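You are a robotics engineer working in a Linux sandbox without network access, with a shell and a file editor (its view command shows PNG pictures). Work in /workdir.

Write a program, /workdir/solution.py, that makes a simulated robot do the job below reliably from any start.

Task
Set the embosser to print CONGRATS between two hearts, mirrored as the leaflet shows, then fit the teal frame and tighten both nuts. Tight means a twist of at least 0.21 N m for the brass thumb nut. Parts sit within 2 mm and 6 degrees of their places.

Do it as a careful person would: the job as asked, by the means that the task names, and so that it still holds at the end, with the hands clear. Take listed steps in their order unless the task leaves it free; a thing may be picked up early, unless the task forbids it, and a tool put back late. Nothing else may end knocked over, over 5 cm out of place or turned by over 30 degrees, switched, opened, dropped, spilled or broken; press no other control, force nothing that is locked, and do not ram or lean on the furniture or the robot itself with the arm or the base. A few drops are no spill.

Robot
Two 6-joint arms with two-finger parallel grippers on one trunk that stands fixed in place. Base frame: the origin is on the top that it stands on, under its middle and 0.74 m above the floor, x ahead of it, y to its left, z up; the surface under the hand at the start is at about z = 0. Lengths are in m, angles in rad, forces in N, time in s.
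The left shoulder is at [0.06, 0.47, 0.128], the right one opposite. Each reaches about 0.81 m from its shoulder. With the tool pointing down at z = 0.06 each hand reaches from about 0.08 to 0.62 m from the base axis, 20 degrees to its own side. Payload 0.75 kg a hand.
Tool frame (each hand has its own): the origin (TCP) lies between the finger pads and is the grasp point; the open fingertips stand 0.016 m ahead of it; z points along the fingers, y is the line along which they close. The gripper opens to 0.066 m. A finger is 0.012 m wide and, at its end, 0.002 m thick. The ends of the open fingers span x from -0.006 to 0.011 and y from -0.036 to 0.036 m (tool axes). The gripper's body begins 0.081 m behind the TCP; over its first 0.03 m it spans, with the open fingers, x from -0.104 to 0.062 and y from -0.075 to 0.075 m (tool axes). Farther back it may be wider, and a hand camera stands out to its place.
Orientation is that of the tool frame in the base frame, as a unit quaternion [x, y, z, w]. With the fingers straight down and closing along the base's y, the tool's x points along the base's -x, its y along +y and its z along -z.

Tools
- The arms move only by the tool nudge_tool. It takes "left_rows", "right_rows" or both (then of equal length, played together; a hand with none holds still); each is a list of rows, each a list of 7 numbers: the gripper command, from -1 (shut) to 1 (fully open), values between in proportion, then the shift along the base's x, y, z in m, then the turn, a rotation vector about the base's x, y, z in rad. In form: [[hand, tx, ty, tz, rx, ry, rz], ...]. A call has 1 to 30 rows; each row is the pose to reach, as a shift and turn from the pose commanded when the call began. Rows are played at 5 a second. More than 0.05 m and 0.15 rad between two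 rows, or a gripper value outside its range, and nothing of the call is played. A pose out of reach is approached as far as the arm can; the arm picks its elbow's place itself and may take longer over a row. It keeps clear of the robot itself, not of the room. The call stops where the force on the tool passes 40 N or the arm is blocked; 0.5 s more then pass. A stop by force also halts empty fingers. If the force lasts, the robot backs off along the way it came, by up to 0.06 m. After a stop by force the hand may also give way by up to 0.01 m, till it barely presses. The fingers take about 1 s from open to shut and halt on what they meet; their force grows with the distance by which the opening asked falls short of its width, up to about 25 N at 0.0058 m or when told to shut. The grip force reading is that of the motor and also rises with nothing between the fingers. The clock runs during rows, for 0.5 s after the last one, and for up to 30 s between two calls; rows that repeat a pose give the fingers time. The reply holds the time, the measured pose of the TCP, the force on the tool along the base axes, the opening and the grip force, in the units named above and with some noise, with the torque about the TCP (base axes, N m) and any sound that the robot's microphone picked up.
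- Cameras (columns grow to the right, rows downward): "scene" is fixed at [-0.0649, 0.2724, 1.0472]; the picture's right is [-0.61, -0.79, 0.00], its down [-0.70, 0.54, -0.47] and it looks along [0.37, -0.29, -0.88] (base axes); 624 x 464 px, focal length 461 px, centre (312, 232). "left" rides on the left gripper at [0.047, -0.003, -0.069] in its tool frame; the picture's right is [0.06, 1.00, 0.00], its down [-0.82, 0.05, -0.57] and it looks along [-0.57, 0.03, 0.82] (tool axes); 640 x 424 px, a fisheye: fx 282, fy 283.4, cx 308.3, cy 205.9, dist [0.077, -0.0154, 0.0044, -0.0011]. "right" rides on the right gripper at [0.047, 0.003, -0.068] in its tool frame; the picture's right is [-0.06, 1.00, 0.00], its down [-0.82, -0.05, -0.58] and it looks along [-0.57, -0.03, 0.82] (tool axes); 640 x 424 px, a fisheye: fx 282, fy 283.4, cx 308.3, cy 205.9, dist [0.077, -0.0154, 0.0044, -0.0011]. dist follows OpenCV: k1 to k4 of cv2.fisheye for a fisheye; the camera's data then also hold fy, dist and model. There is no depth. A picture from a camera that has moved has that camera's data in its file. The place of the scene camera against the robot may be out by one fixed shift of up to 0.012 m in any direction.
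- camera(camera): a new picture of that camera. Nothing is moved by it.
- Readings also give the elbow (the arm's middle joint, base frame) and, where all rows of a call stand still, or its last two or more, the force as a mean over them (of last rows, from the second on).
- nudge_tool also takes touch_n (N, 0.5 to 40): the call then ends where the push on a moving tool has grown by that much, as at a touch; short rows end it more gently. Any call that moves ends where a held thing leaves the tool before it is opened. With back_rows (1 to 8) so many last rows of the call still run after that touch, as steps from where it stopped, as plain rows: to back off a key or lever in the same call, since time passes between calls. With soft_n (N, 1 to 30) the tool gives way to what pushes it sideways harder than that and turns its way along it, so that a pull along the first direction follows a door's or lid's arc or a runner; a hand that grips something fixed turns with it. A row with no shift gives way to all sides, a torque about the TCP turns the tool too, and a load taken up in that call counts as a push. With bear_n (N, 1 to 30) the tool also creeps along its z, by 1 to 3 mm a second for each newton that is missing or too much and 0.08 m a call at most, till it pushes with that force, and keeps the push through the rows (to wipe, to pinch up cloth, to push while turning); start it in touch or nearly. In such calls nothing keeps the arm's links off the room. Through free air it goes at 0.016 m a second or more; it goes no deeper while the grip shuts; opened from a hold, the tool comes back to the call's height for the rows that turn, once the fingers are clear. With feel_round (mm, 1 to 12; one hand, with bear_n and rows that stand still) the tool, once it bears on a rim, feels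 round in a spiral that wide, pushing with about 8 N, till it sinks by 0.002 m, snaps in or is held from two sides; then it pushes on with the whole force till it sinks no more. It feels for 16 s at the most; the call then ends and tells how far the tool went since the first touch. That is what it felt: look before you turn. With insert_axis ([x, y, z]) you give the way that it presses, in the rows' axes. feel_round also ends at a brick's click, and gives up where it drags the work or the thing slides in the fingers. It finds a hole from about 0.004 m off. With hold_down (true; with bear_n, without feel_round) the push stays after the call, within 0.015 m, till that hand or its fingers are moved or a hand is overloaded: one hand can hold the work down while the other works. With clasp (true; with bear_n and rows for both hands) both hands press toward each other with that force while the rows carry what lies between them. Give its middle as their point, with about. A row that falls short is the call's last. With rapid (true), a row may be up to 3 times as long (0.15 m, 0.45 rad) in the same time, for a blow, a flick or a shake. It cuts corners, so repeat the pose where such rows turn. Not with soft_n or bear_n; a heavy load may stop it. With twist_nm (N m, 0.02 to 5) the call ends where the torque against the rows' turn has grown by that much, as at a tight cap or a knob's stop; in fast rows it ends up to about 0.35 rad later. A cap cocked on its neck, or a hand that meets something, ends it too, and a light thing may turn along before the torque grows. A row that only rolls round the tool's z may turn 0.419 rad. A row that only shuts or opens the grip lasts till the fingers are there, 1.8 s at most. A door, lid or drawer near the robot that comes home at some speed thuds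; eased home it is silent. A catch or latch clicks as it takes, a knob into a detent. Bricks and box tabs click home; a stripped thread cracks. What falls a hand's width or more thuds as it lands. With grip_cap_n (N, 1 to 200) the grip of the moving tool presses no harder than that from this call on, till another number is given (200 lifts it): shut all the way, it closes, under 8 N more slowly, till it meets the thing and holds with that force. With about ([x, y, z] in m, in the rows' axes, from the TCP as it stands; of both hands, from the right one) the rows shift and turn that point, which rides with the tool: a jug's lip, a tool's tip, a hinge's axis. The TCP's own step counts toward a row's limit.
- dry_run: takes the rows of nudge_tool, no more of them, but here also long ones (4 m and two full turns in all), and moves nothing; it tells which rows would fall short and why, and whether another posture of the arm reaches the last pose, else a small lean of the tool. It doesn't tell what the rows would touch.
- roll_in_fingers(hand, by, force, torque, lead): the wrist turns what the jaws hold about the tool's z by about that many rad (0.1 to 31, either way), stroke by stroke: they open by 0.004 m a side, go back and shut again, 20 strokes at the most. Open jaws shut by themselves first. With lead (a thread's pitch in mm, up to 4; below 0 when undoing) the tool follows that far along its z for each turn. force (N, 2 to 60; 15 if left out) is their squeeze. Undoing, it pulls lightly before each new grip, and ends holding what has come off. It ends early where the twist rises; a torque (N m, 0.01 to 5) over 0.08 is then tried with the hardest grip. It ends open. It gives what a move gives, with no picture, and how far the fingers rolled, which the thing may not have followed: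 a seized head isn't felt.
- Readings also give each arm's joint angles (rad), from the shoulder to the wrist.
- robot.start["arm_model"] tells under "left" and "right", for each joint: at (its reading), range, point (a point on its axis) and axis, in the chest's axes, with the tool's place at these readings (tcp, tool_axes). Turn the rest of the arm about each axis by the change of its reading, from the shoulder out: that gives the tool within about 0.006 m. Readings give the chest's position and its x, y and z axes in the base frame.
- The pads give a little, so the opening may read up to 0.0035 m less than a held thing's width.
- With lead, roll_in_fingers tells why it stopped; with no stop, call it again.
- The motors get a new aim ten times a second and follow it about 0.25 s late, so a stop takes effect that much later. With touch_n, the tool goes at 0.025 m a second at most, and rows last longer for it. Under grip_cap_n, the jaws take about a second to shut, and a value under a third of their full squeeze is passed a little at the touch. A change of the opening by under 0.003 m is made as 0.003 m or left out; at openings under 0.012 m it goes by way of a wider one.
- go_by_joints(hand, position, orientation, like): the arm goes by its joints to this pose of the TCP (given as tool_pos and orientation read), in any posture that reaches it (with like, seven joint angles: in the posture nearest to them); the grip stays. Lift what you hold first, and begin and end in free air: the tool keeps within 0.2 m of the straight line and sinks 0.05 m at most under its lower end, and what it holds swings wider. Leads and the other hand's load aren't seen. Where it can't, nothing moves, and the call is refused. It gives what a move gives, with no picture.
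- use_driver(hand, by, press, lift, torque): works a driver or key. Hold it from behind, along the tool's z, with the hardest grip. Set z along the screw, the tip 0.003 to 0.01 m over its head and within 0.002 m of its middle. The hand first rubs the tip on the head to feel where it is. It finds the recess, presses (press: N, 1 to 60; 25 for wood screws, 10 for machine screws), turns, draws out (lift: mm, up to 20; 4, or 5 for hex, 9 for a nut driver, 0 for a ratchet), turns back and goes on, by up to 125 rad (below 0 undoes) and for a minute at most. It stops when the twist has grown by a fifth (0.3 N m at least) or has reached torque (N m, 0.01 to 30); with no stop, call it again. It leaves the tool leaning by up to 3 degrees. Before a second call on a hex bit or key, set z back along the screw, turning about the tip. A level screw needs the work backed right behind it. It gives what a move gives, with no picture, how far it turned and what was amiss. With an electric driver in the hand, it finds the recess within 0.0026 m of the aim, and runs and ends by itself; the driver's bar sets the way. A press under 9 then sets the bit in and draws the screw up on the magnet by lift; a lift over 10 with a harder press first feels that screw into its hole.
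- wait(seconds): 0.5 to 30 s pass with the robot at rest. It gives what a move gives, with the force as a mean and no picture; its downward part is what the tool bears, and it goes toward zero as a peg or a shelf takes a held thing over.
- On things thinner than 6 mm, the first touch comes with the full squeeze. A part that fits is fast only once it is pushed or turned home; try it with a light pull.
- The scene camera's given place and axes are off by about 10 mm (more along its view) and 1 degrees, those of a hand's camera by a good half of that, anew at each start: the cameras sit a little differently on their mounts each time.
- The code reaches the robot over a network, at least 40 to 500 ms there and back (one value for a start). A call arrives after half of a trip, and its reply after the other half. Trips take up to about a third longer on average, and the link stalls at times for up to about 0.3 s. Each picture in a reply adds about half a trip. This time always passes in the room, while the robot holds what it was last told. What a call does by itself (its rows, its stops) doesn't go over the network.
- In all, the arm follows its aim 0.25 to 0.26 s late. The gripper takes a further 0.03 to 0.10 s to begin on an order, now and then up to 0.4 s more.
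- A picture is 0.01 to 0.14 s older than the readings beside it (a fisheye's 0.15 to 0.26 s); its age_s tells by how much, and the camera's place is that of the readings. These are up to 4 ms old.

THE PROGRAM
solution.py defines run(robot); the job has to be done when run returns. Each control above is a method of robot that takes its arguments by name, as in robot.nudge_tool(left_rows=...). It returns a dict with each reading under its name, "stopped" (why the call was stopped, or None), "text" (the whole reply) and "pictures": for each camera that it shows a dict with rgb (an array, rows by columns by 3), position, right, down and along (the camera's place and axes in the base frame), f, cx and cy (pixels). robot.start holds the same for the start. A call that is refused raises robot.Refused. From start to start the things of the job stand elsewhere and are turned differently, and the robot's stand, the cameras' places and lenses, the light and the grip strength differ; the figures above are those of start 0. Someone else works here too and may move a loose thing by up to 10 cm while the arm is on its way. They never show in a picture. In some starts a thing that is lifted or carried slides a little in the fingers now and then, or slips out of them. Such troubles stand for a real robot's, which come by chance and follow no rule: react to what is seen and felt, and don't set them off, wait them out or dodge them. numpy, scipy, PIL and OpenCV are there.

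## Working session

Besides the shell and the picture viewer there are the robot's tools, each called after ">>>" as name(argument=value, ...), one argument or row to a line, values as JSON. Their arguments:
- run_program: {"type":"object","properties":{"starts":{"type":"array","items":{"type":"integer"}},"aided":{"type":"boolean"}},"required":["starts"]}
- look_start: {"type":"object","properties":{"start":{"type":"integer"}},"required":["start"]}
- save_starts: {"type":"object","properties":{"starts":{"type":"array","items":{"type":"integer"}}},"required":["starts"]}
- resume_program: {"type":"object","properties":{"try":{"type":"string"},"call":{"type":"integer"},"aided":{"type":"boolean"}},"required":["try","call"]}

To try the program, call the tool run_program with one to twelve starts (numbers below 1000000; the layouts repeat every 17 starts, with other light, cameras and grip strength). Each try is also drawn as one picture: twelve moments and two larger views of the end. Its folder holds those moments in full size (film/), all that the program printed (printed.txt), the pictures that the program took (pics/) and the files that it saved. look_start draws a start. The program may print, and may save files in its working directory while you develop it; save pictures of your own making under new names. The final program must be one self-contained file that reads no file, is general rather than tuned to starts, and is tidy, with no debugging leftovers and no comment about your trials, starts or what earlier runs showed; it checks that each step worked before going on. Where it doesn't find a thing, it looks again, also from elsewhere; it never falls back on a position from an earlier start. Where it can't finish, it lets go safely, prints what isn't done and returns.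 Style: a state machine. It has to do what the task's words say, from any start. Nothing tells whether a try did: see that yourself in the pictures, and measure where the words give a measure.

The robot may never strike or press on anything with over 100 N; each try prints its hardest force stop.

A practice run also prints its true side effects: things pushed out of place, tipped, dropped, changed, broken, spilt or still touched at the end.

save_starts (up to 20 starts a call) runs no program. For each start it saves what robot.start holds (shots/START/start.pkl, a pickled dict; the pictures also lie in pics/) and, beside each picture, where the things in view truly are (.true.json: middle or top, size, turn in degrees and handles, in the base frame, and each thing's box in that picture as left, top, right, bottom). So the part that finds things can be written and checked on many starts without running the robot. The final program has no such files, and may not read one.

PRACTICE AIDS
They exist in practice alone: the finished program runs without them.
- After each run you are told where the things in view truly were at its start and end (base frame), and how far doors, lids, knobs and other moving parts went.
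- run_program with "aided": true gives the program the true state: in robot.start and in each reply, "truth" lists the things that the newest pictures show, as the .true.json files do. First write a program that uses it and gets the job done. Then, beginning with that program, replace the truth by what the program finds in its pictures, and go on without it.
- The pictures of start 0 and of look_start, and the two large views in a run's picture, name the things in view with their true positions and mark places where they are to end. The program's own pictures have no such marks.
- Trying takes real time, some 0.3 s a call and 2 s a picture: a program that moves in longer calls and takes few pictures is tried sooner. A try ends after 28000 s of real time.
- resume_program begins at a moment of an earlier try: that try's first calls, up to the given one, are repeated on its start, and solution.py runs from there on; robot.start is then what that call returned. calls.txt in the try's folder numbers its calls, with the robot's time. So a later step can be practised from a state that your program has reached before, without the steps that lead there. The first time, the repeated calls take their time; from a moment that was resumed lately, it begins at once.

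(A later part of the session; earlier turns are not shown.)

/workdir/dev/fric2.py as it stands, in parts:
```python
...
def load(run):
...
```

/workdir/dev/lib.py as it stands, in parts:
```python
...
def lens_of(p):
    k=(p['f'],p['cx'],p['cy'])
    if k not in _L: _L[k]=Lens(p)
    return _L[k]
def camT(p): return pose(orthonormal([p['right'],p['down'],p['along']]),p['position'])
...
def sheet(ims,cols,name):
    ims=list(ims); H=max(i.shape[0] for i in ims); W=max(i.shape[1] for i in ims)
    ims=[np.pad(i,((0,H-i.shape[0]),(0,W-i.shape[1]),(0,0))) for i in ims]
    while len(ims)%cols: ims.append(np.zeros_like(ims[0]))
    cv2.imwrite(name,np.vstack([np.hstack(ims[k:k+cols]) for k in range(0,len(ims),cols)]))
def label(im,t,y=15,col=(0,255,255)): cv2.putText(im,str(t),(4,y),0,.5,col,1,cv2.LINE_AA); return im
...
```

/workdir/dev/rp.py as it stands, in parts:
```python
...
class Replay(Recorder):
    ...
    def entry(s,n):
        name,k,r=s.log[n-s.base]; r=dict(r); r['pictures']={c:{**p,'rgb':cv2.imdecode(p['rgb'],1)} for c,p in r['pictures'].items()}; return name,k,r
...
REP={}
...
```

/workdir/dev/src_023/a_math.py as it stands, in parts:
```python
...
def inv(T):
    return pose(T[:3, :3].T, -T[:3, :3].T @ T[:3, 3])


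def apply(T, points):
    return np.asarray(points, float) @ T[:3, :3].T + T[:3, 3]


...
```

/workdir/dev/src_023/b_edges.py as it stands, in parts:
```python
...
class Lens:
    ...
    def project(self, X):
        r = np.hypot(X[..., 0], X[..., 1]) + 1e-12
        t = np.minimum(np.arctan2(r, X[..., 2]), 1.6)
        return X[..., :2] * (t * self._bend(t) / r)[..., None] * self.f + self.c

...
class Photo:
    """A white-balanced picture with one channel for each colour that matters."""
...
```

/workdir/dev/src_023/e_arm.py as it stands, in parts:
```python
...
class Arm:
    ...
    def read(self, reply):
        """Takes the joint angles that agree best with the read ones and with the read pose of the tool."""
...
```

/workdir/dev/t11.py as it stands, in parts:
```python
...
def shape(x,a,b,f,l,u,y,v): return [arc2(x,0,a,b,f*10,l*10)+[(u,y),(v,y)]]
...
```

>>> run_program(
  starts=[5,8,12,14],
  aided=true,
)

```text
start 5: the program ran to its end; ended at 689 s after 268 calls; force stops 0; side effects: none; picture: runs/025_start5/film.png
truly, at the start (base frame, m): embosser rail middle [0.344, -0.213, 0.021], turned 92.0 degrees; heart tile middle [0.138, -0.164, 0.013], turned -142.0 degrees; letter c tile middle [0.303, -0.426, 0.013], turned 82.0 degrees; letter o tile middle [0.25, -0.557, 0.013], turned -41.0 degrees; letter n tile middle [0.253, -0.168, 0.013], turned -50.0 degrees; letter g tile middle [0.226, 0.041, 0.013], turned -110.0 degrees; letter r tile middle [0.198, -0.265, 0.013], turned -140.0 degrees; letter a tile middle [0.277, -0.089, 0.013], turned 146.0 degrees; letter t tile middle [0.32, -0.502, 0.013], turned -87.0 degrees; letter s tile middle [0.153, -0.106, 0.013], turned 108.0 degrees; heart tile middle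 [0.34, -0.002, 0.013], turned 93.0 degrees; clamp frame middle [0.455, -0.178, 0.005], turned -91.0 degrees; brass thumb nut middle [0.491, 0.113, 0.009], turned -20.0 degrees; brass thumb nut middle [0.467, -0.391, 0.009], turned 103.0 degrees; idle roller middle [0.429, 0.604, 0.061], turned -90.0 degrees; hand wheel middle [0.453, 0.425, 0.014], turned 90.0 degrees
truly, at the end (base frame, m): embosser rail middle [0.344, -0.213, 0.021], turned 92.0 degrees; heart tile middle [0.281, -0.085, 0.013], turned -122.0 degrees; letter c tile middle [0.346, -0.286, 0.027], turned -88.0 degrees; letter o tile middle [0.347, -0.298, 0.052], turned -79.0 degrees; letter n tile middle [0.341, -0.236, 0.033], turned 83.0 degrees; letter g tile middle [0.306, -0.223, 0.013], turned -176.0 degrees; letter r tile middle [0.193, -0.187, 0.012], turned -164.0 degrees; letter a tile middle [0.315, 0.023, 0.013], turned 161.0 degrees; letter t tile middle [0.297, -0.421, 0.009], turned -136.0 degrees; letter s tile middle [0.154, -0.105, 0.013], turned 98.0 degrees; heart tile middle [0.347, -0.307, 0.027], turned -88.0 degrees; clamp frame middle [0.455, -0.178, 0.005], turned -91.0 degrees; brass thumb nut middle [0.424, -0.33, 0.016], turned -100.0 degrees; brass thumb nut middle [0.45, -0.615, 0.014], turned -84.0 degrees; letter p tile middle [0.393, -0.4, 0.013], turned -97.0 degrees; letter e tile middle [0.238, -0.315, 0.013], turned -86.0 degrees
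truly, parts that move: pink fudge box inner wall turns from 90 (shut) to 0 (open) degrees: -0 at the start, -0 to -0 on the way, -0 at the end; pink fudge box wall top turns from 90 (shut) to 0 (open) degrees: -0 at the start, -0 to -0 on the way, -0 at the end
errors [array([ 0.9,  0.2, -0.1, -2.8, -0.2,  3.6]), array([-0.5,  0.2, -0.9,  1.8,  0.8,  1.3])] clock 689.1

start 8: the program ran to its end; ended at 645 s after 260 calls; force stops 0; side effects: none; picture: runs/025_start8/film.png
truly, at the start (base frame, m): embosser rail middle [0.307, -0.14, 0.021], turned -88.0 degrees; heart tile middle [0.085, -0.124, 0.013], turned -25.0 degrees; letter c tile middle [0.204, -0.154, 0.013], turned 103.0 degrees; letter o tile middle [0.07, -0.281, 0.013], turned -179.0 degrees; letter n tile middle [0.128, -0.136, 0.013], turned 175.0 degrees; letter g tile middle [0.164, 0.099, 0.013], turned 20.0 degrees; letter r tile middle [0.238, -0.262, 0.013], turned -174.0 degrees; letter a tile middle [0.211, -0.112, 0.013], turned 109.0 degrees; letter t tile middle [0.23, -0.445, 0.013], turned 157.0 degrees; letter s tile middle [0.252, 0.063, 0.013], turned 31.0 degrees; heart tile middle [0.145, -0.081, 0.013], turned 58.0 degrees; clamp frame middle [0.394, -0.143, 0.005], turned -92.0 degrees; brass thumb nut middle [0.323, 0.095, 0.009], turned 88.0 degrees; brass thumb nut middle [0.415, -0.404, 0.009], turned 68.0 degrees; paper crimper leaflet middle [0.539, 0.475, 0.133], turned -90.0 degrees; hand wheel middle [0.403, 0.475, 0.014], turned 90.0 degrees
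truly, at the end (base frame, m): embosser rail middle [0.307, -0.14, 0.021], turned -88.0 degrees; heart tile middle [0.357, -0.05, 0.012], turned -47.0 degrees; letter c tile middle [0.309, -0.214, 0.027], turned -88.0 degrees; letter o tile middle [0.355, -0.217, 0.009], turned -2.0 degrees; letter n tile middle [0.309, -0.137, 0.029], turned 111.0 degrees; letter g tile middle [0.247, -0.102, 0.009], turned -145.0 degrees; letter r tile middle [0.143, -0.251, 0.012], turned 27.0 degrees; letter a tile middle [0.256, -0.19, 0.012], turned -27.0 degrees; letter t tile middle [0.185, -0.45, 0.009], turned -84.0 degrees; letter s tile middle [0.247, 0.07, 0.013], turned 14.0 degrees; heart tile middle [0.31, -0.235, 0.027], turned -88.0 degrees; clamp frame middle [0.394, -0.143, 0.005], turned -92.0 degrees; brass thumb nut middle [0.386, 0.142, 0.009], turned 172.0 degrees; brass thumb nut middle [0.41, -0.397, 0.012], turned 39.0 degrees; brass bush middle [0.317, 0.234, 0.027], turned -90.0 degrees; parts block middle [0.348, 0.265, 0.022], turned -90.0 degrees
truly, parts that move: pink fudge box inner wall turns from 90 (shut) to 0 (open) degrees: -0 at the start, -0 to -0 on the way, -0 at the end
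errors [array([-0.2, -0.2, -0.4,  1.1,  1.6,  1.3]), array([ 1.4,  0.6, -0.3, -4.1,  1. ,  1.6])] clock 644.4

start 12: the program ran to its end; ended at 743 s after 267 calls; force stops 0; side effects: none; picture: runs/025_start12/film.png
truly, at the start (base frame, m): embosser rail middle [0.364, -0.134, 0.021], turned -88.0 degrees; heart tile middle [0.26, -0.012, 0.013], turned 3.0 degrees; letter c tile middle [0.175, -0.258, 0.013], turned 53.0 degrees; letter o tile middle [0.555, -0.422, 0.013], turned 34.0 degrees; letter n tile middle [0.374, 0.08, 0.013], turned 173.0 degrees; letter g tile middle [0.189, -0.122, 0.013], turned 48.0 degrees; letter r tile middle [0.266, -0.43, 0.013], turned 4.0 degrees; letter a tile middle [0.269, -0.334, 0.013], turned -88.0 degrees; letter t tile middle [0.501, -0.475, 0.013], turned -98.0 degrees; letter s tile middle [0.271, 0.053, 0.013], turned -75.0 degrees; heart tile middle [0.134, -0.084, 0.013], turned 167.0 degrees; clamp frame middle [0.443, -0.145, 0.005], turned -90.0 degrees; brass thumb nut middle [0.441, 0.108, 0.009], turned 105.0 degrees; brass thumb nut middle [0.336, -0.405, 0.009], turned -100.0 degrees; letter p tile middle [0.393, -0.35, 0.013], turned -97.0 degrees; letter e tile middle [0.238, -0.265, 0.013], turned -86.0 degrees
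truly, at the end (base frame, m): embosser rail middle [0.364, -0.134, 0.021], turned -88.0 degrees; heart tile middle [0.367, -0.229, 0.027], turned -88.0 degrees; letter c tile middle [0.366, -0.207, 0.027], turned -88.0 degrees; letter o tile middle [0.366, -0.225, 0.052], turned -170.0 degrees; letter n tile middle [0.362, -0.163, 0.033], turned -22.0 degrees; letter g tile middle [0.263, -0.081, 0.009], turned 0.0 degrees; letter r tile middle [0.307, -0.295, 0.009], turned 126.0 degrees; letter a tile middle [0.173, -0.414, 0.012], turned -99.0 degrees; letter t tile middle [0.418, -0.506, 0.009], turned -170.0 degrees; letter s tile middle [0.277, 0.053, 0.013], turned -84.0 degrees; heart tile middle [0.406, -0.031, 0.015], turned -50.0 degrees; clamp frame middle [0.443, -0.145, 0.005], turned -90.0 degrees; brass thumb nut middle [0.44, 0.107, 0.009], turned 105.0 degrees; brass thumb nut middle [0.255, -0.449, 0.009], turned -45.0 degrees; spacer sleeve middle [0.429, 0.234, 0.066], turned -90.0 degrees; parts block middle [0.398, 0.265, 0.022], turned -90.0 degrees
truly, parts that move: pink fudge box inner wall turns from 90 (shut) to 0 (open) degrees: -0 at the start, -0 to -0 on the way, -0 at the end; pink fudge box wall top turns from 90 (shut) to 0 (open) degrees: -0 at the start, -0 to -0 on the way, -0 at the end; pink fudge box left front ear turns from 90 (shut) to 0 (open) degrees: -0 at the start, -0 to -0 on the way, -0 at the end
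errors [array([-0.6,  0.2, -0.5,  0.5,  1.5, -5.4]), array([ 1.2,  0.1, -0.4, -2.4, -0.9,  1.9])] clock 742.4

start 14: the program ran to its end; ended at 734 s after 270 calls; force stops 0; side effects: none; picture: runs/025_start14/film.png
truly, at the start (base frame, m): embosser rail middle [0.295, -0.153, 0.021], turned -90.0 degrees; heart tile middle [0.161, -0.185, 0.013], turned -8.0 degrees; letter c tile middle [0.229, -0.344, 0.013], turned 136.0 degrees; letter o tile middle [0.217, -0.181, 0.013], turned 24.0 degrees; letter n tile middle [0.187, 0.06, 0.013], turned 120.0 degrees; letter g tile middle [0.424, 0.093, 0.013], turned 23.0 degrees; letter r tile middle [0.189, -0.131, 0.013], turned -25.0 degrees; letter a tile middle [0.22, -0.036, 0.013], turned -98.0 degrees; letter t tile middle [0.161, -0.36, 0.013], turned 125.0 degrees; letter s tile middle [0.146, -0.012, 0.013], turned 141.0 degrees; heart tile middle [0.388, 0.137, 0.013], turned -110.0 degrees; clamp frame middle [0.398, -0.163, 0.005], turned -88.0 degrees; brass thumb nut middle [0.287, 0.092, 0.009], turned 128.0 degrees; brass thumb nut middle [0.395, -0.399, 0.009], turned -142.0 degrees; spacer sleeve middle [0.379, 0.234, 0.066], turned -90.0 degrees; brass bush middle [0.317, 0.234, 0.027], turned -90.0 degrees
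truly, at the end (base frame, m): embosser rail middle [0.295, -0.153, 0.021], turned -90.0 degrees; heart tile middle [0.295, -0.247, 0.027], turned -90.0 degrees; letter c tile middle [0.295, -0.226, 0.027], turned -90.0 degrees; letter o tile middle [0.29, -0.231, 0.052], turned 173.0 degrees; letter n tile middle [0.295, -0.164, 0.03], turned -180.0 degrees; letter g tile middle [0.35, -0.149, 0.009], turned -64.0 degrees; letter r tile middle [0.228, -0.149, 0.009], turned 102.0 degrees; letter a tile middle [0.249, -0.13, 0.013], turned -23.0 degrees; letter t tile middle [0.037, -0.335, 0.012], turned -150.0 degrees; letter s tile middle [0.111, -0.028, 0.009], turned -132.0 degrees; heart tile middle [0.388, 0.137, 0.013], turned -110.0 degrees; clamp frame middle [0.398, -0.163, 0.005], turned -88.0 degrees; brass thumb nut middle [0.286, 0.093, 0.009], turned 140.0 degrees; brass thumb nut middle [0.372, -0.464, 0.009], turned -171.0 degrees; brass bush middle [0.317, 0.234, 0.027], turned -90.0 degrees; spacer sleeve middle [0.379, 0.234, 0.066], turned -90.0 degrees
truly, parts that move: pink fudge box inner wall turns from 90 (shut) to 0 (open) degrees: -0 at the start, -0 to -0 on the way, -0 at the end
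errors [array([-1.3, -0.1, -0. ,  4.2,  0.1, -0.5]), array([ 0.2, -0.6,  0.9, -2. ,  0.6,  2.5])] clock 733.8
```

```bash
cd /workdir; for s in 5 8 12 14; do echo == $s; grep -A3 "DROP\|^skip\|^failed" runs/025_start$s/trace.txt | grep "DROP\|TRUE\|skip\|failed" | cut -c1-200; done
```

```text
== 5
DROP 87 O tiles [ 347.8 -300.4   55.8]
   TRUE [('letter o tile', [0.347, -0.298, 0.052], -79.0, 0), ('heart tile', [0.347, -0.307, 0.027], -88.0, 0)]
DROP 102 N pocket [ 341.6 -237.    50.2]
   TRUE [('letter n tile', [0.341, -0.236, 0.033], 83.0, 0)]
DROP 120 G edge [ 310.5 -187.1   53.7]
   TRUE [('letter g tile', [0.306, -0.223, 0.013], -176.0, 0)]
DROP 140 R lean [ 198.2 -266.7   73.1]
   TRUE [('letter e tile', [0.238, -0.315, 0.013], -86.0, 0)]
DROP 159 A lean [276.7 -88.9  76.5]
   TRUE []
DROP 177 T lean [ 320.  -503.1   73.9]
   TRUE []
DROP 194 S plain [ 154.1 -106.6   59.1]
   TRUE [('heart tile', [0.138, -0.164, 0.013], -142.0, 0), ('letter s tile', [0.154, -0.105, 0.013], 98.0, 0)]
DROP 211 ♥ edge [ 311.4 -135.1   55.5]
   TRUE [('heart tile', [0.281, -0.085, 0.013], -122.0, 0)]
DROP 228 nut lean [ 468.1 -393.7   74.1]
   TRUE []
DROP 261 nut edge [ 382.8 -333.3   53.4]
   TRUE [('heart tile', [0.347, -0.307, 0.027], -88.0, 0), ('brass thumb nut', [0.424, -0.33, 0.016], -100.0, 135)]
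== 8
DROP 84 O tiles [ 312.5 -217.8   54.7]
   TRUE [('letter o tile', [0.355, -0.217, 0.009], -29.0, 90), ('heart tile', [0.31, -0.235, 0.027], -88.0, 0)]
DROP 99 N pocket [ 299.9 -163.5   50.5]
   TRUE [('letter n tile', [0.309, -0.137, 0.029], 111.0, 90)]
DROP 114 G edge [ 274.3 -110.6   53. ]
   TRUE [('letter n tile', [0.309, -0.137, 0.029], 111.0, 90), ('letter g tile', [0.235, -0.11, 0.014], -134.0, 165)]
DROP 132 R lean [ 233.7 -260.7   73.8]
   TRUE [('letter e tile', [0.187, -0.266, 0.013], -86.0, 0)]
DROP 165 A lean [ 202.6 -110.    75.4]
   TRUE [('letter g tile', [0.247, -0.102, 0.009], -145.0, 90)]
DROP 184 T lean [ 225.6 -443.9   73.9]
   TRUE [('letter t tile', [0.185, -0.45, 0.009], -84.0, 90)]
DROP 204 S plain [247.3  65.6  59.4]
   TRUE [('letter s tile', [0.247, 0.07, 0.013], 14.0, 0)]
DROP 219 ♥ edge [331.3 -57.8  57.2]
   TRUE [('heart tile', [0.357, -0.05, 0.012], -47.0, 104)]
DROP 237 nut lean [ 411.8 -401.8   75.2]
   TRUE [('brass thumb nut', [0.41, -0.397, 0.012], 39.0, 46)]
DROP 253 nut edge [320.6  99.2  43. ]
   TRUE []
== 12
DROP 95 O tiles [ 365.9 -225.2   54.7]
   TRUE [('heart tile', [0.367, -0.229, 0.027], -88.0, 0), ('letter o tile', [0.366, -0.225, 0.052], -170.0, 0)]
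DROP 127 N pocket [ 361.5 -164.5   48.7]
   TRUE [('heart tile', [0.367, -0.229, 0.027], -88.0, 0), ('letter n tile', [0.362, -0.163, 0.033], -22.0, 0)]
DROP 143 G edge [ 331.2 -105.5   55.1]
   TRUE []
DROP 159 R lean [ 260.7 -430.4   74.2]
   TRUE []
DROP 177 A lean [ 264.4 -334.7   74.5]
   TRUE [('letter r tile', [0.307, -0.295, 0.009], 126.0, 90)]
DROP 194 T lean [ 497.5 -478.    74.3]
   TRUE []
DROP 213 S plain [270.3  50.6  55.6]
   TRUE [('letter s tile', [0.277, 0.053, 0.013], -84.0, 0)]
DROP 230 ♥ edge [394.5 -54.2  56.6]
   TRUE [('heart tile', [0.406, -0.031, 0.015], -50.0, 100)]
DROP 245 nut lean [ 332.6 -405.3   74.4]
   TRUE []
DROP 260 nut edge [440.5 106.2  42.4]
   TRUE [('brass thumb nut', [0.44, 0.107, 0.009], 105.0, 0)]
== 14
DROP 85 O tiles [ 291.7 -238.1   54.3]
   TRUE [('heart tile', [0.295, -0.247, 0.027], -90.0, 0), ('letter o tile', [0.29, -0.231, 0.052], 173.0, 0)]
DROP 102 N pocket [ 292.8 -164.2   48.6]
   TRUE [('letter n tile', [0.295, -0.164, 0.03], -180.0, 21)]
DROP 134 G edge [ 323.3 -120.2   54.4]
   TRUE [('letter n tile', [0.295, -0.164, 0.03], -180.0, 21), ('letter g tile', [0.35, -0.149, 0.009], -64.0, 90)]
DROP 150 R lean [ 186.7 -127.6   75.4]
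   TRUE [('letter r tile', [0.231, -0.141, 0.009], 53.0, 90)]
DROP 169 A lean [215.6 -31.7  76.7]
   TRUE []
DROP 202 T lean [ 160.7 -357.3   74.8]
   TRUE []
DROP 219 S plain [143.   -9.   59.1]
   TRUE [('letter s tile', [0.111, -0.028, 0.009], -132.0, 90)]
skip 9 the part for tile 10 (heart) cannot be gripped where it is
DROP 244 nut lean [ 392.5 -395.6   73.5]
   TRUE []
DROP 263 nut edge [284.1  98.3  42.8]
   TRUE [('brass thumb nut', [0.286, 0.093, 0.009], 140.0, 0)]
```

```bash
cd /workdir; cat > dev/t45.py <<'E'
exec(open('/workdir/dev/rp.py').read().split("if __name__")[0])
data=[]
for s in (5,8,12,14):
    run=f'025_start{s}'; R=Replay(run)
    for n in range(80,len(R.log)):
        if R.log[n][0]!='camera': continue
        nm,k,r=R.entry(n); p=r['pictures'][k['camera']]
        for t in r.get('truth',[]):
            if ('tile' in t['name'] or 'thumb nut' in t['name']) and (t.get('tilt',0)>10 or t['centre'][2]>.029) and t['centre'][2]<.056:
                u=lens_of(p).project(apply(inv(camT(p)),t['centre'])); d=np.linalg.norm(np.array(t['centre'])-p['position']); sh=282e-3*(p['position'][2]-t['centre'][2])/d**2
                if d>.1: data.append(dict(run=run,n=n,name=t['name'],c=t['centre'],yaw=t['yaw'],tilt=t['tilt'],uv=u,sharp=sh,box=t.get('box')))
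pickle.dump(data,open('dev/fallen.pkl','wb'))
groups={}
for d in data: groups.setdefault((d['run'],d['name'],tuple(np.round(np.array(d['c'])*200)),d['tilt']//8),[]).append(d)
ims=[]
for key,g in groups.items():
    g.sort(key=lambda d:-d['sharp'])
    for d in g[:2]:
        if d['sharp']<.9: continue
        nm,k,r=Replay(d['run']).entry(d['n']) if d['run'] not in REP else REP[d['run']].entry(d['n']); REP.setdefault(d['run'],Replay(d['run']))
        rgb=r['pictures'][k['camera']]['rgb']; b=d['box']; c=((b[0]+b[2])/2,(b[1]+b[3])/2) if b else d['uv']
        w=int(max(34*d['sharp'],40)); im=cv2.getRectSubPix(np.ascontiguousarray(rgb[:,:,::-1]),(2*w,2*w),(float(c[0]),float(c[1]))); im=cv2.resize(im,(200,200),interpolation=cv2.INTER_CUBIC)
        ims.append(label(label(im,f"{d['run'][9:]}/{d['n']} t{d['tilt']}"),f"z{d['c'][2]*1e3:.0f} s{d['sharp']:.1f}",195))
print(len(groups),len(ims)); sheet(ims,9,'dev/a.png')
E
python3 dev/t45.py
```

```text
32 62
```

View /workdir/dev/a.png

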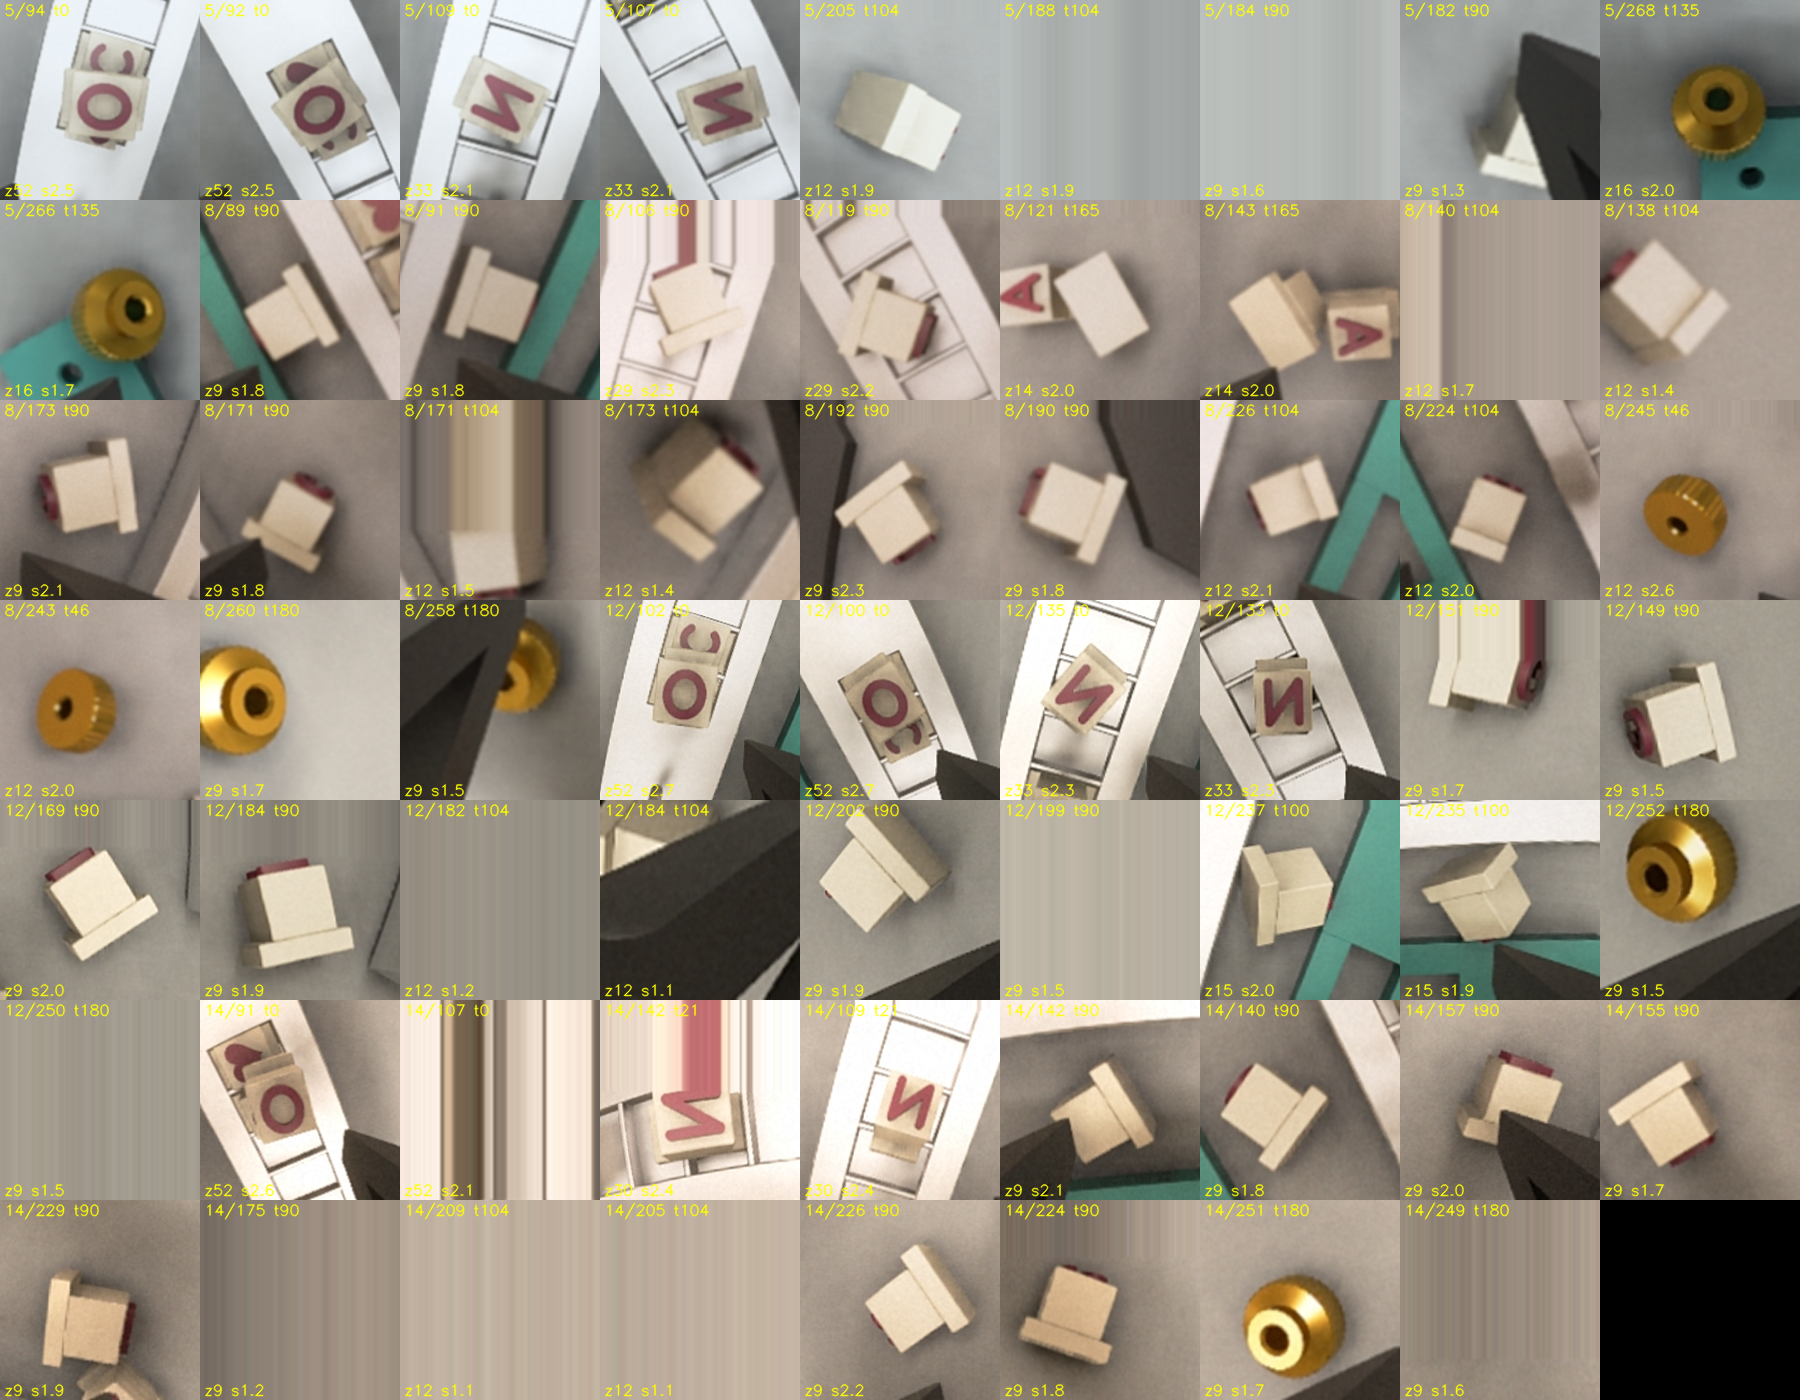

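```bash
cd /workdir; cat > dev/t46.py <<'E'
exec(open('/workdir/dev/rp.py').read().split("if __name__")[0])
ims=[]
for run,n in (('025_start5',205),('025_start8',119),('025_start12',237),('025_start14',226),('025_start8',138),('025_start14',142)):
    R=REP.get(run) or REP.setdefault(run,Replay(run)); nm,k,r=R.entry(n); p=r['pictures'][k['camera']]
    ph=Photo(p['rgb'],lens_of(p)); y=cv2.GaussianBlur(ph.channels['yellow'],(0,0),1.2)
    a=cv2.applyColorMap(np.clip((y+.05)/.3*255,0,255).astype(np.uint8),cv2.COLORMAP_TURBO)
    ims+= [p['rgb'][:,:,::-1],a]
sheet([cv2.resize(i,None,fx=.75,fy=.75,interpolation=cv2.INTER_AREA) for i in ims],4,'dev/a.png')
ims=[]
for d in pickle.load(open('dev/fallen.pkl','rb')):
    if (d['run'][9:],d['n']) in (('14',251),('12',252),('5',268),('5',266)) and 'nut' in d['name'] and d['tilt']>100:
        R=REP.get(d['run']) or REP.setdefault(d['run'],Replay(d['run'])); nm,k,r=R.entry(d['n']); rgb=r['pictures'][k['camera']]['rgb']; b=d['box']; c=((b[0]+b[2])/2,(b[1]+b[3])/2)
        ims.append(cv2.resize(cv2.getRectSubPix(np.ascontiguousarray(rgb[:,:,::-1]),(110,110),c),None,fx=4,fy=4,interpolation=cv2.INTER_CUBIC))
a=cv2.imread('dev/a.png'); b=np.hstack(ims); cv2.imwrite('dev/a.png',np.vstack([a,np.pad(b,((0,0),(0,a.shape[1]-b.shape[1]),(0,0)))]))
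E
python3 dev/t46.py
```

```text
Traceback (most recent call last):
  File "/workdir/dev/t46.py", line 12, in <module>
    R=REP.get(d['run']) or REP.setdefault(d['run'],Replay(d['run'])); nm,k,r=R.entry(d['n']); rgb=r['pictures'][k['camera']]['rgb']; b=d['box']; c=((b[0]+b[2])/2,(b[1]+b[3])/2)
                                                                                                                                                     ~^^^
TypeError: 'NoneType' object is not subscriptable
```

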